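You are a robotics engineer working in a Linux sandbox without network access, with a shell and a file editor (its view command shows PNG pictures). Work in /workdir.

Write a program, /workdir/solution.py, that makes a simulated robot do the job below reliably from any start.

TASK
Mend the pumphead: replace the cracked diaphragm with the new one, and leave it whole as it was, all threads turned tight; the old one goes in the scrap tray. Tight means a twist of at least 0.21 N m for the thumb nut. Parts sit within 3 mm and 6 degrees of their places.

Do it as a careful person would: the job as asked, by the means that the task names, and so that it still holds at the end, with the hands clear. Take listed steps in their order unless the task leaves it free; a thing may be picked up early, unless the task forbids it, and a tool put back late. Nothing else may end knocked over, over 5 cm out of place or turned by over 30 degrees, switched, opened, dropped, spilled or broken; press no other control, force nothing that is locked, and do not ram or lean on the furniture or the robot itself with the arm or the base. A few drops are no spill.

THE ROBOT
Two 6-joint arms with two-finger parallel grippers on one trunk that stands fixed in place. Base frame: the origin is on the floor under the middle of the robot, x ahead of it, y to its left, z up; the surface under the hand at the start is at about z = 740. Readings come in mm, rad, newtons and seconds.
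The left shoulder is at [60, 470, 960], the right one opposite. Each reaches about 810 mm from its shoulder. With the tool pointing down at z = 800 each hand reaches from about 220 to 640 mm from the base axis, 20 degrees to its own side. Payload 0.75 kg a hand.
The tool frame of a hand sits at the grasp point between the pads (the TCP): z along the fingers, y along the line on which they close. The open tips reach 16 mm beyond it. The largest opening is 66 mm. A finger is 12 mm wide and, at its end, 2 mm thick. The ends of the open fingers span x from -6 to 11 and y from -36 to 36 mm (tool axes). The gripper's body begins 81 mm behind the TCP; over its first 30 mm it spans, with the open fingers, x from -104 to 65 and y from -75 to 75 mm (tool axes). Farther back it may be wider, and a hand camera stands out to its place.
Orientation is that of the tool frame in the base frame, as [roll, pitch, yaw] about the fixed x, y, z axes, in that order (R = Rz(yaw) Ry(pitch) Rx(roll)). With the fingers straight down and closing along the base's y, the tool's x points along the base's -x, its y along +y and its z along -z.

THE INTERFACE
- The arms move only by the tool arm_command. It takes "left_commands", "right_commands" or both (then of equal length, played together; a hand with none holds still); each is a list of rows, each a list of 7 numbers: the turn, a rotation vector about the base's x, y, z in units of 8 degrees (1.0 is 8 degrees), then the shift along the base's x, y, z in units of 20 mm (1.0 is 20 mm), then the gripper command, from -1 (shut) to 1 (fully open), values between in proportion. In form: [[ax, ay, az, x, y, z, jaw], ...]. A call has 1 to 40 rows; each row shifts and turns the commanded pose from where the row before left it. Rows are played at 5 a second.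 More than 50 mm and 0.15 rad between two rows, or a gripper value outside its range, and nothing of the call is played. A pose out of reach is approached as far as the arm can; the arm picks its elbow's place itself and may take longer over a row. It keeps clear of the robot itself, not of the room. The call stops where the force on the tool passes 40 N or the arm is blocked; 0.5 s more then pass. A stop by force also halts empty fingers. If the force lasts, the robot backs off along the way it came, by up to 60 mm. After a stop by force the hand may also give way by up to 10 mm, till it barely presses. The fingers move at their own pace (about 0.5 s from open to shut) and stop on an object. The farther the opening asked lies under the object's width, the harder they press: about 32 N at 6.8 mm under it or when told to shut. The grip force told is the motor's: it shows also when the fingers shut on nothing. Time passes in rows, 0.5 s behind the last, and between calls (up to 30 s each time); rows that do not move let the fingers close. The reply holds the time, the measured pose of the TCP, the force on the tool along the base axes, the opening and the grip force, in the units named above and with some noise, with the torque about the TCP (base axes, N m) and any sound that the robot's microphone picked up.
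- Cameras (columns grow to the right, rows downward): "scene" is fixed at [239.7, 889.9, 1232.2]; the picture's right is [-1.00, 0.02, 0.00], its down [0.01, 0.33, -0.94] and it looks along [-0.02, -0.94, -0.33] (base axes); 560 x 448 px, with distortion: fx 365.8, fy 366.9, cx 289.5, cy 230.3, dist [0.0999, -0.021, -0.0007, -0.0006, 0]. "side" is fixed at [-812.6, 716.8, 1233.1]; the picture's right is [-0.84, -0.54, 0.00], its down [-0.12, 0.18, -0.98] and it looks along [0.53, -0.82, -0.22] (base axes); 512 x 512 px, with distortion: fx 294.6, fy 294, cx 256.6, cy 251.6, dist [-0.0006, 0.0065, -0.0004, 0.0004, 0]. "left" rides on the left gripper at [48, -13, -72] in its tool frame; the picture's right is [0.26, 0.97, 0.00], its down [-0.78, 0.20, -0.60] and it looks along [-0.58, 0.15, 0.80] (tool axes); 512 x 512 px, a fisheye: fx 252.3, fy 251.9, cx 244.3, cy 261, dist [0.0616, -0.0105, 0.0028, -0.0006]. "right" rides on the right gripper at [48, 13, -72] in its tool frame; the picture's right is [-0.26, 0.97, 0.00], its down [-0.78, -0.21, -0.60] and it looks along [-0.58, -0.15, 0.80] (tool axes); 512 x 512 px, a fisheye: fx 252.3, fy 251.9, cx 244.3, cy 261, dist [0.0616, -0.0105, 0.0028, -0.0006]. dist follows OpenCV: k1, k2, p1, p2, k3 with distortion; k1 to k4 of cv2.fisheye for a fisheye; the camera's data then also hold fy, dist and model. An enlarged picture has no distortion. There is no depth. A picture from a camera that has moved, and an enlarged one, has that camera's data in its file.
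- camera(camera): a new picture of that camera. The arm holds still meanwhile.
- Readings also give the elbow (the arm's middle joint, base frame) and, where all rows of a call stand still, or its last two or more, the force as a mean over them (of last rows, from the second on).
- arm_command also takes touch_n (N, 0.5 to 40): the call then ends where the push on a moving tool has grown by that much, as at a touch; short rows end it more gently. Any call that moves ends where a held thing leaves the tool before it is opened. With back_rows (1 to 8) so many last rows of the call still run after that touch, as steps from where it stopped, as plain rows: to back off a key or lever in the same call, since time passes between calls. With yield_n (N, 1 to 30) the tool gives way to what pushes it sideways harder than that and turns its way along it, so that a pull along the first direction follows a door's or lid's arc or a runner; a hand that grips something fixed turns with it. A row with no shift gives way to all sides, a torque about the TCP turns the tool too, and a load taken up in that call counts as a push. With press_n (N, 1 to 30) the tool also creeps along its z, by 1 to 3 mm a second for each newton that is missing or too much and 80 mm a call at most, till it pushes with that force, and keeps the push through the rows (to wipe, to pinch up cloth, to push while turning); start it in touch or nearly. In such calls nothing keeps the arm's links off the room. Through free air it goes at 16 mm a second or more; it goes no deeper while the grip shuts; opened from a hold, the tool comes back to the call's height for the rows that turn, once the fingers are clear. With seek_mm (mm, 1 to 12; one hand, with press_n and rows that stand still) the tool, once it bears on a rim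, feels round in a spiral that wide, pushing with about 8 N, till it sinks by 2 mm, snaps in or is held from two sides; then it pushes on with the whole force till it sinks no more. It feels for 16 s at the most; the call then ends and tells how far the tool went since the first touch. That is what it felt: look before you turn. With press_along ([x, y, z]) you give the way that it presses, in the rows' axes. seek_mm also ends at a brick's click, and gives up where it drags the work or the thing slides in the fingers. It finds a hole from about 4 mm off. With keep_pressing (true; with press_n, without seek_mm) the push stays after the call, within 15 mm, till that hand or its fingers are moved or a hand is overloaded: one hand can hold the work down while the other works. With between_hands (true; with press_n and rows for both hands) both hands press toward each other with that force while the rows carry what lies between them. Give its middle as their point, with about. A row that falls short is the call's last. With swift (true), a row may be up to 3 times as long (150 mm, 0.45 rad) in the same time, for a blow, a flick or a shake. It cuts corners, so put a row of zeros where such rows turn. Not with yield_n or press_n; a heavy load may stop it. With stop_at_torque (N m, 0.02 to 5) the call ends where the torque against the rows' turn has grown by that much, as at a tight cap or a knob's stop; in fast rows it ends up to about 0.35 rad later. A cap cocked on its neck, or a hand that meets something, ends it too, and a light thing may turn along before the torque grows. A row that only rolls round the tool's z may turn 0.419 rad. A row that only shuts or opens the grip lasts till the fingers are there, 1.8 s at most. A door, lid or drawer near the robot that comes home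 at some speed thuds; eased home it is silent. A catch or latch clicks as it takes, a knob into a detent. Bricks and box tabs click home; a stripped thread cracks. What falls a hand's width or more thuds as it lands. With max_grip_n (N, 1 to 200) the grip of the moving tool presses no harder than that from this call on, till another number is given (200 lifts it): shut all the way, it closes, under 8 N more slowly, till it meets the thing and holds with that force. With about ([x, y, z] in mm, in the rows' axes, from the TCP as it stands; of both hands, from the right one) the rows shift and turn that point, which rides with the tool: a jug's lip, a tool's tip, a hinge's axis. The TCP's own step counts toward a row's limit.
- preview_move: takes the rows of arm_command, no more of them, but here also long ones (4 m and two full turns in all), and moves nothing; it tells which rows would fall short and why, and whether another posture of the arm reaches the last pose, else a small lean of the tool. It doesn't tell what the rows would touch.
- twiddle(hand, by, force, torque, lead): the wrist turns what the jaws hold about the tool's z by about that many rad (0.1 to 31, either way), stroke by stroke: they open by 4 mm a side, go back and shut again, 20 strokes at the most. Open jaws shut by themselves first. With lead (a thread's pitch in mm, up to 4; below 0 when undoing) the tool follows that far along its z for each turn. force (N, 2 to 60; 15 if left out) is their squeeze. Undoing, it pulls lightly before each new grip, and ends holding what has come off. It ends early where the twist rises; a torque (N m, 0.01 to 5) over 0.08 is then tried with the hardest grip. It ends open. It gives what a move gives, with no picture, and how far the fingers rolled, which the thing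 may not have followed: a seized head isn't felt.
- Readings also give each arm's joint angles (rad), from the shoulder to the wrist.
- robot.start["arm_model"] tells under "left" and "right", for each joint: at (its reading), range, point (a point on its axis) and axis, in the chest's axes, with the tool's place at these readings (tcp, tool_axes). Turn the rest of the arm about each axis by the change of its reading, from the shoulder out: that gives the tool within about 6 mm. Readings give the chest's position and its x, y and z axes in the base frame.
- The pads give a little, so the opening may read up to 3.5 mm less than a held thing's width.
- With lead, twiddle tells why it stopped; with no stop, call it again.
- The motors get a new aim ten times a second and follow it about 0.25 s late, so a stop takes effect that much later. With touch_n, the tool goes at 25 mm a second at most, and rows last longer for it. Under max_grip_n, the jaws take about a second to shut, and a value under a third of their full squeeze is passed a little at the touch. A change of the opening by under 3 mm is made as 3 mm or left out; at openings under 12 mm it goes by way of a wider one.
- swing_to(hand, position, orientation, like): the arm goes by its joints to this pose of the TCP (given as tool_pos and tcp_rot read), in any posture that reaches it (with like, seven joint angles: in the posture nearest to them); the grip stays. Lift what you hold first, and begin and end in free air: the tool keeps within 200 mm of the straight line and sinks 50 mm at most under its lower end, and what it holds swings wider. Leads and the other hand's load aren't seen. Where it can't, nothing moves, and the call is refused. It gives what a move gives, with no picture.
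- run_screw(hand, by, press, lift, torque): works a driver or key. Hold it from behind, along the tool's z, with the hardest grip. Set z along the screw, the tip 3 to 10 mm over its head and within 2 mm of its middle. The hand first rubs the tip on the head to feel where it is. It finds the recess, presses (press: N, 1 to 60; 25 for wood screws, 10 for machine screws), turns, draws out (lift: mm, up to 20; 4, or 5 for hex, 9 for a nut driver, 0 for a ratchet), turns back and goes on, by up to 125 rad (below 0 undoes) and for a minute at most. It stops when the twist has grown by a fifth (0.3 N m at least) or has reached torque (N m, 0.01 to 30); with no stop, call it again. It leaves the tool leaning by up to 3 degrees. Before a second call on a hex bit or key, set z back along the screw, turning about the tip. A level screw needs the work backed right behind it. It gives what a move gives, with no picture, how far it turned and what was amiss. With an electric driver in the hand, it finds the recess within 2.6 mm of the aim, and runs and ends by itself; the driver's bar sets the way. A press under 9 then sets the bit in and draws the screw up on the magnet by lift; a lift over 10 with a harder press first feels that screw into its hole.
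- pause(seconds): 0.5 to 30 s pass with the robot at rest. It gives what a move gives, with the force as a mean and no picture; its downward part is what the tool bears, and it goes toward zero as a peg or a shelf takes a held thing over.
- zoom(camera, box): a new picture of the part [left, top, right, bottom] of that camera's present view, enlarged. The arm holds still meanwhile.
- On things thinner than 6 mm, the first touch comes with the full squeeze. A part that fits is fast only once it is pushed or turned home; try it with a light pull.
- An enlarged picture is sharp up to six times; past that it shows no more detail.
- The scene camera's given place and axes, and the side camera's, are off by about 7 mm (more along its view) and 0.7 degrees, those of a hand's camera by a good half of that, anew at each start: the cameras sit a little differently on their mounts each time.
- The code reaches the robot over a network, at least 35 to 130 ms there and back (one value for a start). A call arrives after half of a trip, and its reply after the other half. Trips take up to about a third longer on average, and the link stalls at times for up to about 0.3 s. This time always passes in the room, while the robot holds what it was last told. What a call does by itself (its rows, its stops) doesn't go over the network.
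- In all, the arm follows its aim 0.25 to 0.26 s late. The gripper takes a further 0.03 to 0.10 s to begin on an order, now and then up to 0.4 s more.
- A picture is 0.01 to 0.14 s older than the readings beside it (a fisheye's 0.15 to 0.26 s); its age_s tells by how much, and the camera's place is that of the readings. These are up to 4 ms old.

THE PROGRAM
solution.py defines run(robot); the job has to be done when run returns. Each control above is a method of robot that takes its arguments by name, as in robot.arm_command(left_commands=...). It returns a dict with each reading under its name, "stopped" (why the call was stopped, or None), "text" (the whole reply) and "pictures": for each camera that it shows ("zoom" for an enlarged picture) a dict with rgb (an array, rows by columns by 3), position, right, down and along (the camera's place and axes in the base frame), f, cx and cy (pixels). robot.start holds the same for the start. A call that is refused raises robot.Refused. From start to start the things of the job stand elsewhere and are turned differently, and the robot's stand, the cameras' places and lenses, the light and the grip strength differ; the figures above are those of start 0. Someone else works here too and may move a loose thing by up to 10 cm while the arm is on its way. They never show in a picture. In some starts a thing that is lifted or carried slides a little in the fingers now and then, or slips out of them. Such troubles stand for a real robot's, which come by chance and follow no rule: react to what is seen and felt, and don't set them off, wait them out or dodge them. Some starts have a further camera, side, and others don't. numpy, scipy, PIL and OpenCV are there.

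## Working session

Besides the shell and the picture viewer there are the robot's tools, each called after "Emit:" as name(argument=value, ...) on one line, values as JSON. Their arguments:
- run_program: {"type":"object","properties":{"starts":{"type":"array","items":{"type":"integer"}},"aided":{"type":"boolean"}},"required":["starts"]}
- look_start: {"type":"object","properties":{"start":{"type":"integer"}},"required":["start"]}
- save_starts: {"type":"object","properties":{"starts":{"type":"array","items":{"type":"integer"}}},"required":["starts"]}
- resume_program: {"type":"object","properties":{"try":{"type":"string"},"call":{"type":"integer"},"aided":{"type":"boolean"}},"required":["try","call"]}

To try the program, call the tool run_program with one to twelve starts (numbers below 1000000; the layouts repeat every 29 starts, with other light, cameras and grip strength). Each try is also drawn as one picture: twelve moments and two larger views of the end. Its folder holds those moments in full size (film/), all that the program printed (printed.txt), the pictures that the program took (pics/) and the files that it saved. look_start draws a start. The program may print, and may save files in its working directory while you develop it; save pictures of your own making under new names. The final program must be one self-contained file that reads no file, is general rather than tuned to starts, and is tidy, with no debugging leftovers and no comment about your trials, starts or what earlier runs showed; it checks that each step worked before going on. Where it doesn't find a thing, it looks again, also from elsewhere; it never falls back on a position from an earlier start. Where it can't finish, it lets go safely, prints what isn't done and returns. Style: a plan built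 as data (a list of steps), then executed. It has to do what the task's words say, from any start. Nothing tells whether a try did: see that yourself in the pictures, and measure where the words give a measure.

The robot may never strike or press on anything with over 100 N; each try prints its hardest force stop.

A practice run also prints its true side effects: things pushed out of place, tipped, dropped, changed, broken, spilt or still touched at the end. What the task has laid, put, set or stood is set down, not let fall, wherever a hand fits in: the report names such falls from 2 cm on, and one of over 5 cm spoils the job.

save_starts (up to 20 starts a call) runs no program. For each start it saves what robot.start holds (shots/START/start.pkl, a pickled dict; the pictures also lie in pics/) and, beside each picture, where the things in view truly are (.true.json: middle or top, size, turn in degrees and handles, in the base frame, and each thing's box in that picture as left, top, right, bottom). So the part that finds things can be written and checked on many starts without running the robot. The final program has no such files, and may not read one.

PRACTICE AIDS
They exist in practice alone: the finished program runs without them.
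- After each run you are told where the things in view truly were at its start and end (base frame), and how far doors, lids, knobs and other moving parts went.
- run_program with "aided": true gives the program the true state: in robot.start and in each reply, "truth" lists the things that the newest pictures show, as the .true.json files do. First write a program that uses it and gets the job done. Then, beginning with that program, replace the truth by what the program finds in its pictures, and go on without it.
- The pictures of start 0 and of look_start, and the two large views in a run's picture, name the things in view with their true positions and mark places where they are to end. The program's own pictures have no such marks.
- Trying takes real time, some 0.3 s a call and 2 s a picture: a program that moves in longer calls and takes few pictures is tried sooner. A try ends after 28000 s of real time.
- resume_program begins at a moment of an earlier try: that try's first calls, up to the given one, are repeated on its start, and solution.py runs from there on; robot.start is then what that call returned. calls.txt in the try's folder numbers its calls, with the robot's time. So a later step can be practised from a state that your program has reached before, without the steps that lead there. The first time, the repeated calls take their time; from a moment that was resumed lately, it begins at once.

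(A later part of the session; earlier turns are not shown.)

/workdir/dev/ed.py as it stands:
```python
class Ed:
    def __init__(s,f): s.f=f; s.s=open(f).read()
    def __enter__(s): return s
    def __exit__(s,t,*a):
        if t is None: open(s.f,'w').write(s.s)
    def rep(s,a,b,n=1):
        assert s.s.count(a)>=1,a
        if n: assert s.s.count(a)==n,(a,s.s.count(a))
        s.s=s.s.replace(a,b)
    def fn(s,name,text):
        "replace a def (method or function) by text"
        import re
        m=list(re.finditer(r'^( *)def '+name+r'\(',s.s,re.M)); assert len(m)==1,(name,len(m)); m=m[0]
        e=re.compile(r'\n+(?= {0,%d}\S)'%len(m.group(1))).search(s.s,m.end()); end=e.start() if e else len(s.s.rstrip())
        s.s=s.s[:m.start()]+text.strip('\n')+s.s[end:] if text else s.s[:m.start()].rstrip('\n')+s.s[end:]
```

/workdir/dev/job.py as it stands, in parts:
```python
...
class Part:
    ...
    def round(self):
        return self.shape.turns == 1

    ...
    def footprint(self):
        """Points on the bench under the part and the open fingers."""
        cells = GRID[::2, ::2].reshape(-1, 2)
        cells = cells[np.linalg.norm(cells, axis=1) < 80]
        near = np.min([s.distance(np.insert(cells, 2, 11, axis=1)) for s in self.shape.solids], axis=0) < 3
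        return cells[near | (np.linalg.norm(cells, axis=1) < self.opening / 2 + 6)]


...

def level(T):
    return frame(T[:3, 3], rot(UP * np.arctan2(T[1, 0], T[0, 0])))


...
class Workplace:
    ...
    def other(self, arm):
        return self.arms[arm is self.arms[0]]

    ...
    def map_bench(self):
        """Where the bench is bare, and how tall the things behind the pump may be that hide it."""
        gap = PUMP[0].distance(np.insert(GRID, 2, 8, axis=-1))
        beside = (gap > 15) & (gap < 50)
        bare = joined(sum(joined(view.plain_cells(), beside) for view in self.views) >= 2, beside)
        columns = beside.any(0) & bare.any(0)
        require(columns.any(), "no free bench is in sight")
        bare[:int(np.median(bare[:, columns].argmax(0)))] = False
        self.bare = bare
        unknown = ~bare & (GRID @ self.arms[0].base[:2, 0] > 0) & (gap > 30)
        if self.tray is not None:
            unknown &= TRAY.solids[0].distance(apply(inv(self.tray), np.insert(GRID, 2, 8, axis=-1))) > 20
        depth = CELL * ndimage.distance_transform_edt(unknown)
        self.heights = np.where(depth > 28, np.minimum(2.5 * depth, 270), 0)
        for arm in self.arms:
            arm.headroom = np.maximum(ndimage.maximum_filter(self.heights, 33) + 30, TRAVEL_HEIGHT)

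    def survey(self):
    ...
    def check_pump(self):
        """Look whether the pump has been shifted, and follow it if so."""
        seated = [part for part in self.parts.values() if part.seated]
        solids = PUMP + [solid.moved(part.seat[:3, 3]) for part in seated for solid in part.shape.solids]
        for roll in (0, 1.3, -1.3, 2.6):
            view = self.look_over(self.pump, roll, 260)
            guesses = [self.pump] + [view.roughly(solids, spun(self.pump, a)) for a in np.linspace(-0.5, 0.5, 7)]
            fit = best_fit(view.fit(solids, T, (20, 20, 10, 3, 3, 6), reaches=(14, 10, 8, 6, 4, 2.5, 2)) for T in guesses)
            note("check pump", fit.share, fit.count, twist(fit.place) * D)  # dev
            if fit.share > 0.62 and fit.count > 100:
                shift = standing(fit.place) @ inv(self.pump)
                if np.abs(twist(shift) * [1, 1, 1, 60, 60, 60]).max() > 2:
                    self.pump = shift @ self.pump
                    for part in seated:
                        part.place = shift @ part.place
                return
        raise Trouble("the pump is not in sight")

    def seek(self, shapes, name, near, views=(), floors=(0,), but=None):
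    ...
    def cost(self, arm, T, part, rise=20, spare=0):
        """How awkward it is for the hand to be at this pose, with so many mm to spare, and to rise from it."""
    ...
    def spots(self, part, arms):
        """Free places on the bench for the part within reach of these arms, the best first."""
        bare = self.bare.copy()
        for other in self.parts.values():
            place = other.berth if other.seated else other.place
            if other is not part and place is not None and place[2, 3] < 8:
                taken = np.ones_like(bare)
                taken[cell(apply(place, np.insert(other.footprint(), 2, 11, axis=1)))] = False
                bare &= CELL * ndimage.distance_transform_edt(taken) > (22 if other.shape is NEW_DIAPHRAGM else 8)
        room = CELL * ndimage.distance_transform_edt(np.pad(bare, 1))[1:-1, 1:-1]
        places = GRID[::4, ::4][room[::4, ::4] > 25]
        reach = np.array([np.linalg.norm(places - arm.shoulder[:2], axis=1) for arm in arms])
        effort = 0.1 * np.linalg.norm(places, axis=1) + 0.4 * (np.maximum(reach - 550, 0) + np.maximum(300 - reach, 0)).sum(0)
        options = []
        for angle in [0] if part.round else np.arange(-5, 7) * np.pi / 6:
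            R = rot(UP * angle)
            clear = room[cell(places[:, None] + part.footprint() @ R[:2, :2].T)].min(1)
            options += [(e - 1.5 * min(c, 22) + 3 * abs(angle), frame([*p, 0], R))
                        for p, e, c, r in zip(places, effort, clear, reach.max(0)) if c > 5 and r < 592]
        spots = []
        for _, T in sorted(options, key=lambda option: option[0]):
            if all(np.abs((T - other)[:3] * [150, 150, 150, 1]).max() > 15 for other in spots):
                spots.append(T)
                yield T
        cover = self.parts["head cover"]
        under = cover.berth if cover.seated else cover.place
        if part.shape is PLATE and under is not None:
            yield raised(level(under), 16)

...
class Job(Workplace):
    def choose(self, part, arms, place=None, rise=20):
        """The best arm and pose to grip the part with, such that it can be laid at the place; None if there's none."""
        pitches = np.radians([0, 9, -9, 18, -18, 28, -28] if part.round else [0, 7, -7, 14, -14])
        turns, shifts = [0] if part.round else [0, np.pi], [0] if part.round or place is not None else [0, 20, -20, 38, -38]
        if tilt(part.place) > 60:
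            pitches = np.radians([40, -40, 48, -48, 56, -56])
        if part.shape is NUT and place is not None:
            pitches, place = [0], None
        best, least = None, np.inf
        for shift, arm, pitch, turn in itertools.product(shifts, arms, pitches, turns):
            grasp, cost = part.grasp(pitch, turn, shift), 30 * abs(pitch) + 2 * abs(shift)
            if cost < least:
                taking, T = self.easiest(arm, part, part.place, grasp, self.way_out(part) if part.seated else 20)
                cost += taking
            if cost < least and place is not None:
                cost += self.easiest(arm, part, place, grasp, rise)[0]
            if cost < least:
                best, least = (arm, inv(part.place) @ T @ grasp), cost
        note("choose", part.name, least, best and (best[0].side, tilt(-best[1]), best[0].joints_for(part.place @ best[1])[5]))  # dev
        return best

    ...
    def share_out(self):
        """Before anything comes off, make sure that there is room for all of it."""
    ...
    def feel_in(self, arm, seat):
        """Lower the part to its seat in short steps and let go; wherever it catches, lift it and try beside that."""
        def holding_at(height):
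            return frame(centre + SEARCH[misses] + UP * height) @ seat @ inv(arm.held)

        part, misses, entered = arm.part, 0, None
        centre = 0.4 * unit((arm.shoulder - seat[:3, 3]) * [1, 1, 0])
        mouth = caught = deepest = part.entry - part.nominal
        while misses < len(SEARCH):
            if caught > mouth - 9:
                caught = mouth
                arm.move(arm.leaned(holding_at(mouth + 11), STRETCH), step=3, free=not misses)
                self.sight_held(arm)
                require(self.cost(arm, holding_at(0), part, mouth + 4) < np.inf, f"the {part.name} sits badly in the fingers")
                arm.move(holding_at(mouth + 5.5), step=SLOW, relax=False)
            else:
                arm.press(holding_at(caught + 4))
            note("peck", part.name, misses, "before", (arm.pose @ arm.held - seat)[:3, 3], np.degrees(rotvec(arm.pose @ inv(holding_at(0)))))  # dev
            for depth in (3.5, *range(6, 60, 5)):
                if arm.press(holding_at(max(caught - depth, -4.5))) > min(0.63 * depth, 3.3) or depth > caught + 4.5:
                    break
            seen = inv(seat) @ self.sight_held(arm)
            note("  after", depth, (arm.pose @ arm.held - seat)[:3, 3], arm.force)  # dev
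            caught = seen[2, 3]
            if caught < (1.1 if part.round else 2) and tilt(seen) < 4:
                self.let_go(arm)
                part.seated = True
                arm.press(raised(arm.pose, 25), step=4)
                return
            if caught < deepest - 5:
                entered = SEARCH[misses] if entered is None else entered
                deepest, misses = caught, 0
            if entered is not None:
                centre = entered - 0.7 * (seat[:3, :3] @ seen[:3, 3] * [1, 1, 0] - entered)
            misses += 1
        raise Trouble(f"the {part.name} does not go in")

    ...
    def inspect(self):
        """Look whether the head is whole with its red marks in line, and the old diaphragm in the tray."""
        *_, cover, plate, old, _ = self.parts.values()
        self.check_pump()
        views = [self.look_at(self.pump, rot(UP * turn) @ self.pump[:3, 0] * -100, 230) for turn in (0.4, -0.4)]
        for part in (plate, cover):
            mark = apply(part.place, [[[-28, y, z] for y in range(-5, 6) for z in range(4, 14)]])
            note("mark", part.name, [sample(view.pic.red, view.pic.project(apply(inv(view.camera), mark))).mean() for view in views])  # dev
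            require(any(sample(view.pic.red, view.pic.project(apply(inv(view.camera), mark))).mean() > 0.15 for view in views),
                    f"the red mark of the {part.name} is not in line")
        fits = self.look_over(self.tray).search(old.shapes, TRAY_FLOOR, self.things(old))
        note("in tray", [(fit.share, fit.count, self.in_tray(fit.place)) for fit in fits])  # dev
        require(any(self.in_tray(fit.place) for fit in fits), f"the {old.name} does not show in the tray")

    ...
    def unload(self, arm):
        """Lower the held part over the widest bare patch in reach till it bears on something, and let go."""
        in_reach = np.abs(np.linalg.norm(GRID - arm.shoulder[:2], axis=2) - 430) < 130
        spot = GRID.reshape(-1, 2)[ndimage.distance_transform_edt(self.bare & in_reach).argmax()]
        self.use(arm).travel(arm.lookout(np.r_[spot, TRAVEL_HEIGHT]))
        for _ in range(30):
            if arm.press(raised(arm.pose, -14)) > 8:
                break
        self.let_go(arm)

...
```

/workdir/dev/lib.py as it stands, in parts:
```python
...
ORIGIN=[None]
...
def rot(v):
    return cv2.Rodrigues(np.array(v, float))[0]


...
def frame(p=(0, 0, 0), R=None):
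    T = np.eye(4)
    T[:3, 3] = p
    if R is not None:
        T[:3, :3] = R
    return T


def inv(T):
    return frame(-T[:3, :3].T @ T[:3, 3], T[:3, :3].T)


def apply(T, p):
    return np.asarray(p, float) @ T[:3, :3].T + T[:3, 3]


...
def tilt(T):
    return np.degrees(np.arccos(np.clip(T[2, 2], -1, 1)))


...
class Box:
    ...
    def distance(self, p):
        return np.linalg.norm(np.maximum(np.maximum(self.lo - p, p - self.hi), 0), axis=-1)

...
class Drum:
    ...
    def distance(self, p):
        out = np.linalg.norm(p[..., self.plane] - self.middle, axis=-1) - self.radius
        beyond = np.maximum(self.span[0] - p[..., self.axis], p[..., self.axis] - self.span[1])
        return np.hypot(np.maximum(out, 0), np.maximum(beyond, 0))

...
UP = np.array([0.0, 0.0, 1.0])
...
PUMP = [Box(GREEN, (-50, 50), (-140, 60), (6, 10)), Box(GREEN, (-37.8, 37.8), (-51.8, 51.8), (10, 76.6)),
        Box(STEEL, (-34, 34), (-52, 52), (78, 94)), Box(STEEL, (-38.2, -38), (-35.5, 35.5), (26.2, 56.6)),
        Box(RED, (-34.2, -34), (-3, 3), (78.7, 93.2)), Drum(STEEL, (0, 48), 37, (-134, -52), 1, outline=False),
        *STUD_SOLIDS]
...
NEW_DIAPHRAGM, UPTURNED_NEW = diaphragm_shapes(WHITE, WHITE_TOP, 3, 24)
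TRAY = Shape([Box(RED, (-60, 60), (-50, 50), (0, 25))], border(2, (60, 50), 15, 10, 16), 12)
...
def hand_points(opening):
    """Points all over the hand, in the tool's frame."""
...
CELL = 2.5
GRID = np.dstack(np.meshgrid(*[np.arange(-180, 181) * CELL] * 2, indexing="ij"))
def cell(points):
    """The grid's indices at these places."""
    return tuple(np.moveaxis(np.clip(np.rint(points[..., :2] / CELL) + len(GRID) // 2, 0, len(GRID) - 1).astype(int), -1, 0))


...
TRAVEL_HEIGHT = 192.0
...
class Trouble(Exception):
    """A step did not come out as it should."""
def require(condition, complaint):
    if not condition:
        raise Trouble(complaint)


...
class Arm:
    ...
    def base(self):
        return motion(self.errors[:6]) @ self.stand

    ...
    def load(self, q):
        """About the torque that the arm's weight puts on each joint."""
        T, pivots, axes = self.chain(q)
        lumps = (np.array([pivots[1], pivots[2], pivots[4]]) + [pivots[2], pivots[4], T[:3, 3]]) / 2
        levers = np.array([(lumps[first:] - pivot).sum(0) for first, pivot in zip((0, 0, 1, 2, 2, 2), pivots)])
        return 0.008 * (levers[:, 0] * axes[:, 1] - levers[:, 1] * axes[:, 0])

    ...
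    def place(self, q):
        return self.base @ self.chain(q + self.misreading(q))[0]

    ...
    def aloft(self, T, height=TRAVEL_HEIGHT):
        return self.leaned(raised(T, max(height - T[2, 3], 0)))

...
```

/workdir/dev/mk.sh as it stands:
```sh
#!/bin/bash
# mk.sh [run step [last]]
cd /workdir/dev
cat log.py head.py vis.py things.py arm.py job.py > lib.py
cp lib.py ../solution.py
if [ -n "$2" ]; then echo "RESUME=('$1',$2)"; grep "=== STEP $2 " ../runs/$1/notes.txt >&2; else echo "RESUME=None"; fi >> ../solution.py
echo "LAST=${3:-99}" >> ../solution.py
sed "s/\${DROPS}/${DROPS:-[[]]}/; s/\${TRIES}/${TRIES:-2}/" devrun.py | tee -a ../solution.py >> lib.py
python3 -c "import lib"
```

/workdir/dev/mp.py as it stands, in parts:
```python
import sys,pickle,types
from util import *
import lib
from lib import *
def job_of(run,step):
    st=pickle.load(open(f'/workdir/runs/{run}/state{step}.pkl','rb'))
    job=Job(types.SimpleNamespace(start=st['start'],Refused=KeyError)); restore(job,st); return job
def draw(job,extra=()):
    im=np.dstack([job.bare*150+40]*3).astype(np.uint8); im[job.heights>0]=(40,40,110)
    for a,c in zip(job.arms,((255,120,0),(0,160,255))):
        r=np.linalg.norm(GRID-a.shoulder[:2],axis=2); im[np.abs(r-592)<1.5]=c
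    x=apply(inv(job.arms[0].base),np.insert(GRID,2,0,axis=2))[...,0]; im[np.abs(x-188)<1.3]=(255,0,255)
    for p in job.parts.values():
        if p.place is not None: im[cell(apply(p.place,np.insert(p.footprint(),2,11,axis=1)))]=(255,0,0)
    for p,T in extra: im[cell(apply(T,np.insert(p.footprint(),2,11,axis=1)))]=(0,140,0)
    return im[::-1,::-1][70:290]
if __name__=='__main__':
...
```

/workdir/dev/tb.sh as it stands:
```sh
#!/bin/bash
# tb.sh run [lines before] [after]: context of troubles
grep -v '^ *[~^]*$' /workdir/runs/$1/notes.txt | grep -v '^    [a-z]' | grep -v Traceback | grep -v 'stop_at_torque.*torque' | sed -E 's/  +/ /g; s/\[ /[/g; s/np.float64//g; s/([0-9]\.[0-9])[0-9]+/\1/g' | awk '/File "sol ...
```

```bash
cd /workdir/dev && cat > /tmp/p5.py <<'EOF'
import sys; sys.path.insert(0,'/workdir/dev')
from ed import Ed
with Ed('job.py') as e:
    e.rep('''        depth = CELL * ndimage.distance_transform_edt(unknown)
        self.heights = np.where(depth > 28, np.minimum(2.5 * depth, 270), 0)
        for arm in self.arms:
            arm.headroom = np.maximum(ndimage.maximum_filter(self.heights, 33) + 30, TRAVEL_HEIGHT)
''','''        self.heights = easels(unknown, self.arms[0].base[:3, 0])
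        for arm in self.arms:
            arm.headroom = np.maximum(ndimage.maximum_filter(self.heights, 53) + 35, TRAVEL_HEIGHT)
''')
    e.rep('''def level(T):''','''def distance_to(cells):
    return CELL * ndimage.distance_transform_edt(~cells)


def easels(unknown, ahead):
    """Heights on the grid, with every broad unknown patch taken for a chart that leans back from its near edge."""
    broad = unknown & (distance_to(distance_to(~unknown) > 55) < 85)
    depths = []
    for angle in (-0.3, -0.15, 0, 0.15, 0.3):
        behind = [broad[cell(GRID - k * CELL * (rot(UP * angle) @ ahead)[:2])] for k in range(55)]
        depths.append(CELL * np.logical_and.accumulate(behind).sum(0))
    return ndimage.maximum_filter(2 * np.max(depths, 0), 9)


def level(T):''')
    e.rep('''                taken = np.ones_like(bare)
                taken[cell(apply(place, np.insert(other.footprint(), 2, 11, axis=1)))] = False
                bare &= CELL * ndimage.distance_transform_edt(taken) > (22 if other.shape is NEW_DIAPHRAGM else 8)
        room = CELL * ndimage.distance_transform_edt(np.pad(bare, 1))[1:-1, 1:-1]
''','''                taken = np.zeros_like(bare)
                taken[cell(apply(place, np.insert(other.footprint(), 2, 11, axis=1)))] = True
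                bare &= distance_to(taken) > (22 if other.shape is NEW_DIAPHRAGM else 8)
        room = distance_to(~np.pad(bare, 1))[1:-1, 1:-1]
''')
    e.rep("ndimage.distance_transform_edt(self.bare & in_reach).argmax()","distance_to(~(self.bare & in_reach)).argmax()")
    e.rep('''        """Look whether the pump has been shifted, and follow it if so."""''','''        """Look whether the pump has been shifted, and follow it if so; tells whether it looks as it should."""''')
    e.rep('''                        part.place = shift @ part.place
                return
        raise Trouble("the pump is not in sight")
''','''                        part.place = shift @ part.place
                return True
        return False
''')
    e.rep('''        self.check_pump()
        views = [self.look_at''','''        require(self.check_pump(), "the pump does not look whole")
        views = [self.look_at''')
    e.rep('''        pitches = np.radians([0, 9, -9, 18, -18, 28, -28] if part.round else [0, 7, -7, 14, -14])
''','''        pitches = np.radians([0, 9, -9, 18, -18, 28, -28, 38, -38, 48, -48] if part.round else [0, 7, -7, 14, -14, 24, -24])
''')
    e.rep('''        part, misses, entered = arm.part, 0, None
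''','''        part, misses, entered = arm.part, 0, None
        doubt = 1.1 if part.round else 2  # grows each time the part ends nearly home
''')
    e.rep('''            if caught < (1.1 if part.round else 2) and tilt(seen) < 4:''','''            if caught < doubt and tilt(seen) < 2 * doubt + 2:''')
    e.rep('''            if caught < deepest - 5:
                entered''','''            doubt += 0.6 * (caught < 3.6)
            if caught < deepest - 5:
                entered''')
EOF
python3 /tmp/p5.py && TRIES=6 ./mk.sh && W=190 ./tb.sh 027_start15 5 6 | cut -c1-170
```

```text
634 after 3.5 [4.0 1.0 11.6] [-0.4, -0.9, 0.3]
637 held new diaphragm 0.8 0.8 69 at [-3.2 2.4 105.7] 0.2 true [-3 3 117] y150 t0
638 peck new diaphragm 27 before [-3.7 1.8 16.7] [-0.0 -0.0 -0.0]
641 held new diaphragm 0.8 0.8 69 at [-3.2 2.4 93.2] 0.2 true [-3 3 104] y150 t0
641 after 3.5 [-3.2 2.4 12.2] [-3.8, -4.1, -0.8]
TROUBLE carry_out put_in feel_in :  the new diaphragm does not go in
644 spot new diaphragm right 2.6 [-110. 30. 0. 0. 0. 60.]
647 held new diaphragm 0.6 0.7 64 [-0.0 -0.1 -0.1 0.2 0.0 0. ] at [-110.0 29.7 48.3] 0.3 true [-110 29 60] y15 t0
651 held new diaphragm 0.8 0.9 74 at [-110.9 29.0 15.2] 0.3 true [-111 29 27] y15 t0
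654 held new diaphragm 0.8 0.9 73 at [-110.4 29.5 5.7] 0.1 true [-110 29 17] y15 t0
655 down 1.5 [-109.6 30.9 1.3] [-0.8, -1.9, 0.4]
659 sight new diaphragm 0.9 116 [-109.8 30.9 1.2] 2.1 true [-109 31 12] y15 t0
667 check pump 0.8 208 [0.3 -0.0 1.7 0.9 0.8 0.0]
667 choose new diaphragm 1.2 ('right', (3.1e-06), (-1.6))
671 sight new diaphragm 0.0 0 [-109.8 30.9 1.2] 2.1 true [-82 111 12] y13 t25
TROUBLE fetch pick sight require :  the new diaphragm is not where it was
680 check pump 0.9 218 [0.5 0.0 0.3 -0.1 0.8 -0.0]
683 seen new diaphragm 0.8 88 [-82.0 109.1 1.2] 24.8
689 again new diaphragm 1.0 129 [-81.3 111.1 0.5] 21.7
703 examine new diaphragm False [(186, 24), (20, 5)] true [-80 119 12] y13 t25
703 choose new diaphragm 18.1 ('right', (27.9), (2.6))
707 sight new diaphragm 0.9 108 [-80.6 115.8 3.2] 23.9 true [-80 120 12] y13 t25
--
949 after 3.5 [3.4 -0.1 11.1] [2.1, 0.7, -0.2]
952 held new diaphragm 0.4 0.4 35 at [-1.1 1.6 104. ] 0.0 true [-1 1 115] y73 t1
953 peck new diaphragm 27 before [-3.3 1.7 16.0] [0.1 0.0 -0.1]
956 held new diaphragm 0.4 0.4 34 at [-0.0 3.1 92.0] 0.3 true [0 3 103] y73 t1
956 after 3.5 [-2.0 2.8 11.0] [0.2, 1.3, -0.3]
TROUBLE carry_out put_in feel_in :  the new diaphragm does not go in
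959 spot new diaphragm right 1.6 [-110. 30. 0. -0. -0. -150.0]
962 held new diaphragm 0.8 0.8 66 at [-110.2 30.6 47.5 ] 0.3 true [-111 31 59] y-77 t1
966 held new diaphragm 0.8 0.8 64 at [-110.9 28.6 15.2] 0.2 true [-111 29 26] y-77 t1
969 held new diaphragm 0.8 0.8 64 at [-110.0 31.0 7.9] 0.2 true [-110 31 19] y-77 t1
971 down 1.5 [-109.5 31.9 1.4] [-0.6, -0.1, -0.6]
975 sight new diaphragm 0.8 93 [-109.6 31.9 2.6] 0.9 true [-110 32 12] y-77 t0
--
1281 after 3.5 [5.0 -0.6 11.1] [4.3, 4.6, 2.8]
1284 held new diaphragm 0.7 0.7 65 at [-2.5 0.4 102.0] 0.1 true [-3 1 113] y60 t1
1285 peck new diaphragm 27 before [-4.1 0.9 15.3] [0.1 -0.0 -0.0]
1288 held new diaphragm 0.8 0.8 70 at [-0.0 1.8 92.3] 0.6 true [0 3 103] y60 t0
1288 after 3.5 [-2.0 1.6 11.3] [2.4, 2.3, 1.4]
TROUBLE carry_out put_in feel_in :  the new diaphragm does not go in
1291 spot new diaphragm right 0.1 [-110. 30. 0. 0. 0. 60.]
1292 >> arm_command {} stopped in row 19 (right hand): the held thing left the tool; the commanded pose is now the measured one ['heard: thud']
TROUBLE move follow send play :  stopped in row 19 (right hand): the held thing le
1302 check pump 0.8 209 [0.3 -0.2 1.0 0.5 0.8 -0.0]
1305 seen new diaphragm 0.8 82 [237.7 200.5 -1.1] 0.6
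1310 again new diaphragm 0.9 87 [231.1 198.0 1.7] 0.9
1322 examine new diaphragm False [(82, 0), (202, 1)] true [231 197 12] y-124 t180
1322 choose new diaphragm inf None
1322 choose new diaphragm inf None
TROUBLE carry_out put_in fetch require :  no hand can get at the new diaphragm
```

```bash
cd /workdir/dev && python3 - <<'EOF'
from ed import Ed
with Ed('job.py') as e:
    e.rep("            if caught > mouth - 9:","            if caught > max(mouth - 9, 4):")
EOF
TRIES=6 ./mk.sh; cat > t61.py <<'EOF'
from mp import *
import glob,os,time
ims=[]
def clearance(P,t,O):
    q=(P-(np.array(t['centre'])-O)*[1,1,0])@rot(UP*np.radians(t['yaw']+90)); x=q[:,0]+96.5
    front=(q[:,2]-1.96*x)/2.2
    return np.max([front,np.abs(q[:,1])-210,q[:,2]-265],0).min()
for run in sys.argv[1:]:
    job=job_of(run,1); L=[pickle.load(open(f'/workdir/runs/{run}/log.pkl','rb'))]; O=ORIGIN[0]
    leaf=[t for t in L[0][3]['truth'] if t['name']=='leaflet'] or [t for e in load(run) if isinstance(e[3],dict) for t in e[3].get('truth') or [] if t['name']=='leaflet'][:1]
    gap = PUMP[0].distance(np.insert(GRID, 2, 8, axis=-1))
    unknown = ~job.bare & (GRID @ job.arms[0].base[:2, 0] > 0) & (gap > 30)
    unknown &= TRAY.solids[0].distance(apply(inv(job.tray), np.insert(GRID, 2, 8, axis=-1))) > 20
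    t0=time.time(); job.heights=easels(unknown,job.arms[0].base[:3,0])
    for arm in job.arms: arm.headroom = np.maximum(ndimage.maximum_filter(job.heights, 53) + 35, TRAVEL_HEIGHT)
    try: job.share_out()
    except Trouble as e: print(e)
    out=[]
    for p in job.parts.values():
        if p.berth is not None and leaf:
            arm,g=job.choose(p,[p.arm]); T=p.berth@g; S=p.seat@g
            h=arm.headroom[cell(np.linspace(S[:3,3],T[:3,3]))].max(); A,B=arm.aloft(S,h),arm.aloft(T,h)
            pts=np.vstack([hand_points(66),apply(inv(g),np.insert(p.footprint(),2,0,axis=1))])
            way=min(clearance(apply(frame(A[:3,3]*(1-s)+B[:3,3]*s,R[:3,:3]),pts),leaf[0],O) for s in np.linspace(0,1,20) for R in(A,B))
            out.append(f"{p.name[:5]}:{arm.side[0]}{np.rint(p.berth[:3,3]).astype(int)} c{job.cost(arm,T,p):.0f} {clearance(apply(T,hand_points(66)),leaf[0],O):.0f}/{way:.0f} h{h:.0f}")
    new=job.parts['new diaphragm']; c=job.choose(new,job.arms)
    if leaf: out.append(f"new c{job.cost(c[0],new.place@c[1],new):.0f} {clearance(apply(new.place@c[1],hand_points(66)),leaf[0],O):.0f}")
    print(run,round(time.time()-t0),' | '.join(out).replace('  ',' '))
EOF
python3 t61.py 027_start13 027_start14 027_start20 027_start16 027_start2 027_start18 023_start1 023_start3 023_start6 024_start26 024_start10 024_start9 022_start8
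```

```text
027_start13 2 motor:r[ 140 -220  0] c2 21/57 h235 | outer:l[ 0 250  0] c1 133/187 h192 | head :r[-120 -140  0] c1 193/178 h192 | valve:r[ 180 -330  0] c3 68/57 h220 | crack:r[-110 -10  0] c1 198/176 h192 | new c0 208
027_start14 2 motor:r[-120 -90  0] c3 227/189 h192 | outer:l[-100  90  0] c4 169/172 h192 | head :l[-110 230  0] c3 146/159 h192 | valve:l[-110 230  16] c3 153/159 h192 | crack:l[-110  0  0] c2 202/180 h192 | new c0 50
027_start20 4 motor:r[ 140 -250  0] c0 77/149 h192 | outer:l[110 60  0] c13 21/99 h192 | head :r[ 130 -120  0] c2 53/123 h192 | valve:r[ 230 -290  0] c2 69/94 h192 | new c1 52
027_start16 2 motor:r[-120 -250  0] c0 228/167 h192 | outer:l[-120 130  0] c0 177/163 h192 | head :r[-120 -120  0] c2 213/162 h192 | valve:r[ 150 -280  0] c3 59/74 h192 | new c0 172
027_start2 2 motor:r[-120 -110  0] c3 231/212 h192 | outer:l[-110  70  0] c3 247/219 h192 | head :l[140 130  0] c2 39/113 h192 | valve:l[-80 260  0] c5 263/196 h192 | crack:l[-110 -20  0] c2 237/218 h192 | new c1 160
027_start18 2 motor:l[-110  70  0] c3 252/248 h192 | outer:l[-120 -120  0] c2 301/249 h192 | head :l[130 90  0] c2 47/122 h192 | valve:l[-30 260  0] c5 174/224 h192 | crack:l[-110 -40  0] c1 275/247 h192 | new c0 72
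023_start1 2 motor:r[ 120 -150  0] c2 23/48 h205 | outer:l[100 90  0] c5 28/105 h192 | head :l[ 60 250  0] c24 80/140 h192 | valve:l[ 60 250 16] c0 87/150 h192 | crack:l[-100 -100  0] c7 175/170 h192 | new c0 211
023_start3 2 motor:l[ 80 200  0] c0 15/72 h192 | outer:l[-130  20  0] c0 222/184 h192 | head :l[-40 230  0] c3 93/140 h192 | valve:l[-40 230 16] c3 95/140 h192 | crack:l[-110 -60  0] c1 220/184 h192 | new c0 195
023_start6 2 motor:r[-120  80  0] c3 182/149 h192 | outer:l[130 200  0] c2 31/67 h245 | head :r[-110 -160  0] c3 162/145 h192 | valve:r[-110 -300  0] c2 158/145 h192 | crack:r[-110  0  0] c2 172/146 h192 | new c0 120
024_start26 2 motor:r[-120 -250  0] c0 190/167 h192 | outer:l[-90 100  0] c2 181/177 h192 | head :r[-120 -120  0] c2 199/172 h192 | valve:r[-100 -330  0] c1 188/152 h192 | crack:r[-120  10  0] c0 222/171 h192 | new c2 141
024_start10 1 motor:l[-120 -160  0] c1 279/240 h192 | outer:l[ 0 250  0] c1 132/209 h192 | head :l[130 90  0] c2 33/109 h192 | valve:l[-100 240  0] c3 225/214 h192 | crack:l[-120 -80  0] c0 279/231 h192 | new c1 235
024_start9 2 motor:r[-110 -250  0] c0 203/189 h192 | outer:l[ 0 250  0] c0 141/203 h192 | head :r[-120 -120  0] c2 222/195 h192 | valve:r[ 160 -330  0] c4 58/61 h205 | crack:r[-120  10  0] c1 244/194 h192 | new c0 238
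022_start8 2 motor:r[ 100 -150  0] c5 26/94 h192 | outer:l[-110 110  0] c1 204/183 h192 | head :r[-120 -200  0] c2 211/180 h192 | valve:r[ 160 -310  0] c4 46/67 h245 | crack:r[-120  30  0] c0 205/174 h192 | new c0 198
```

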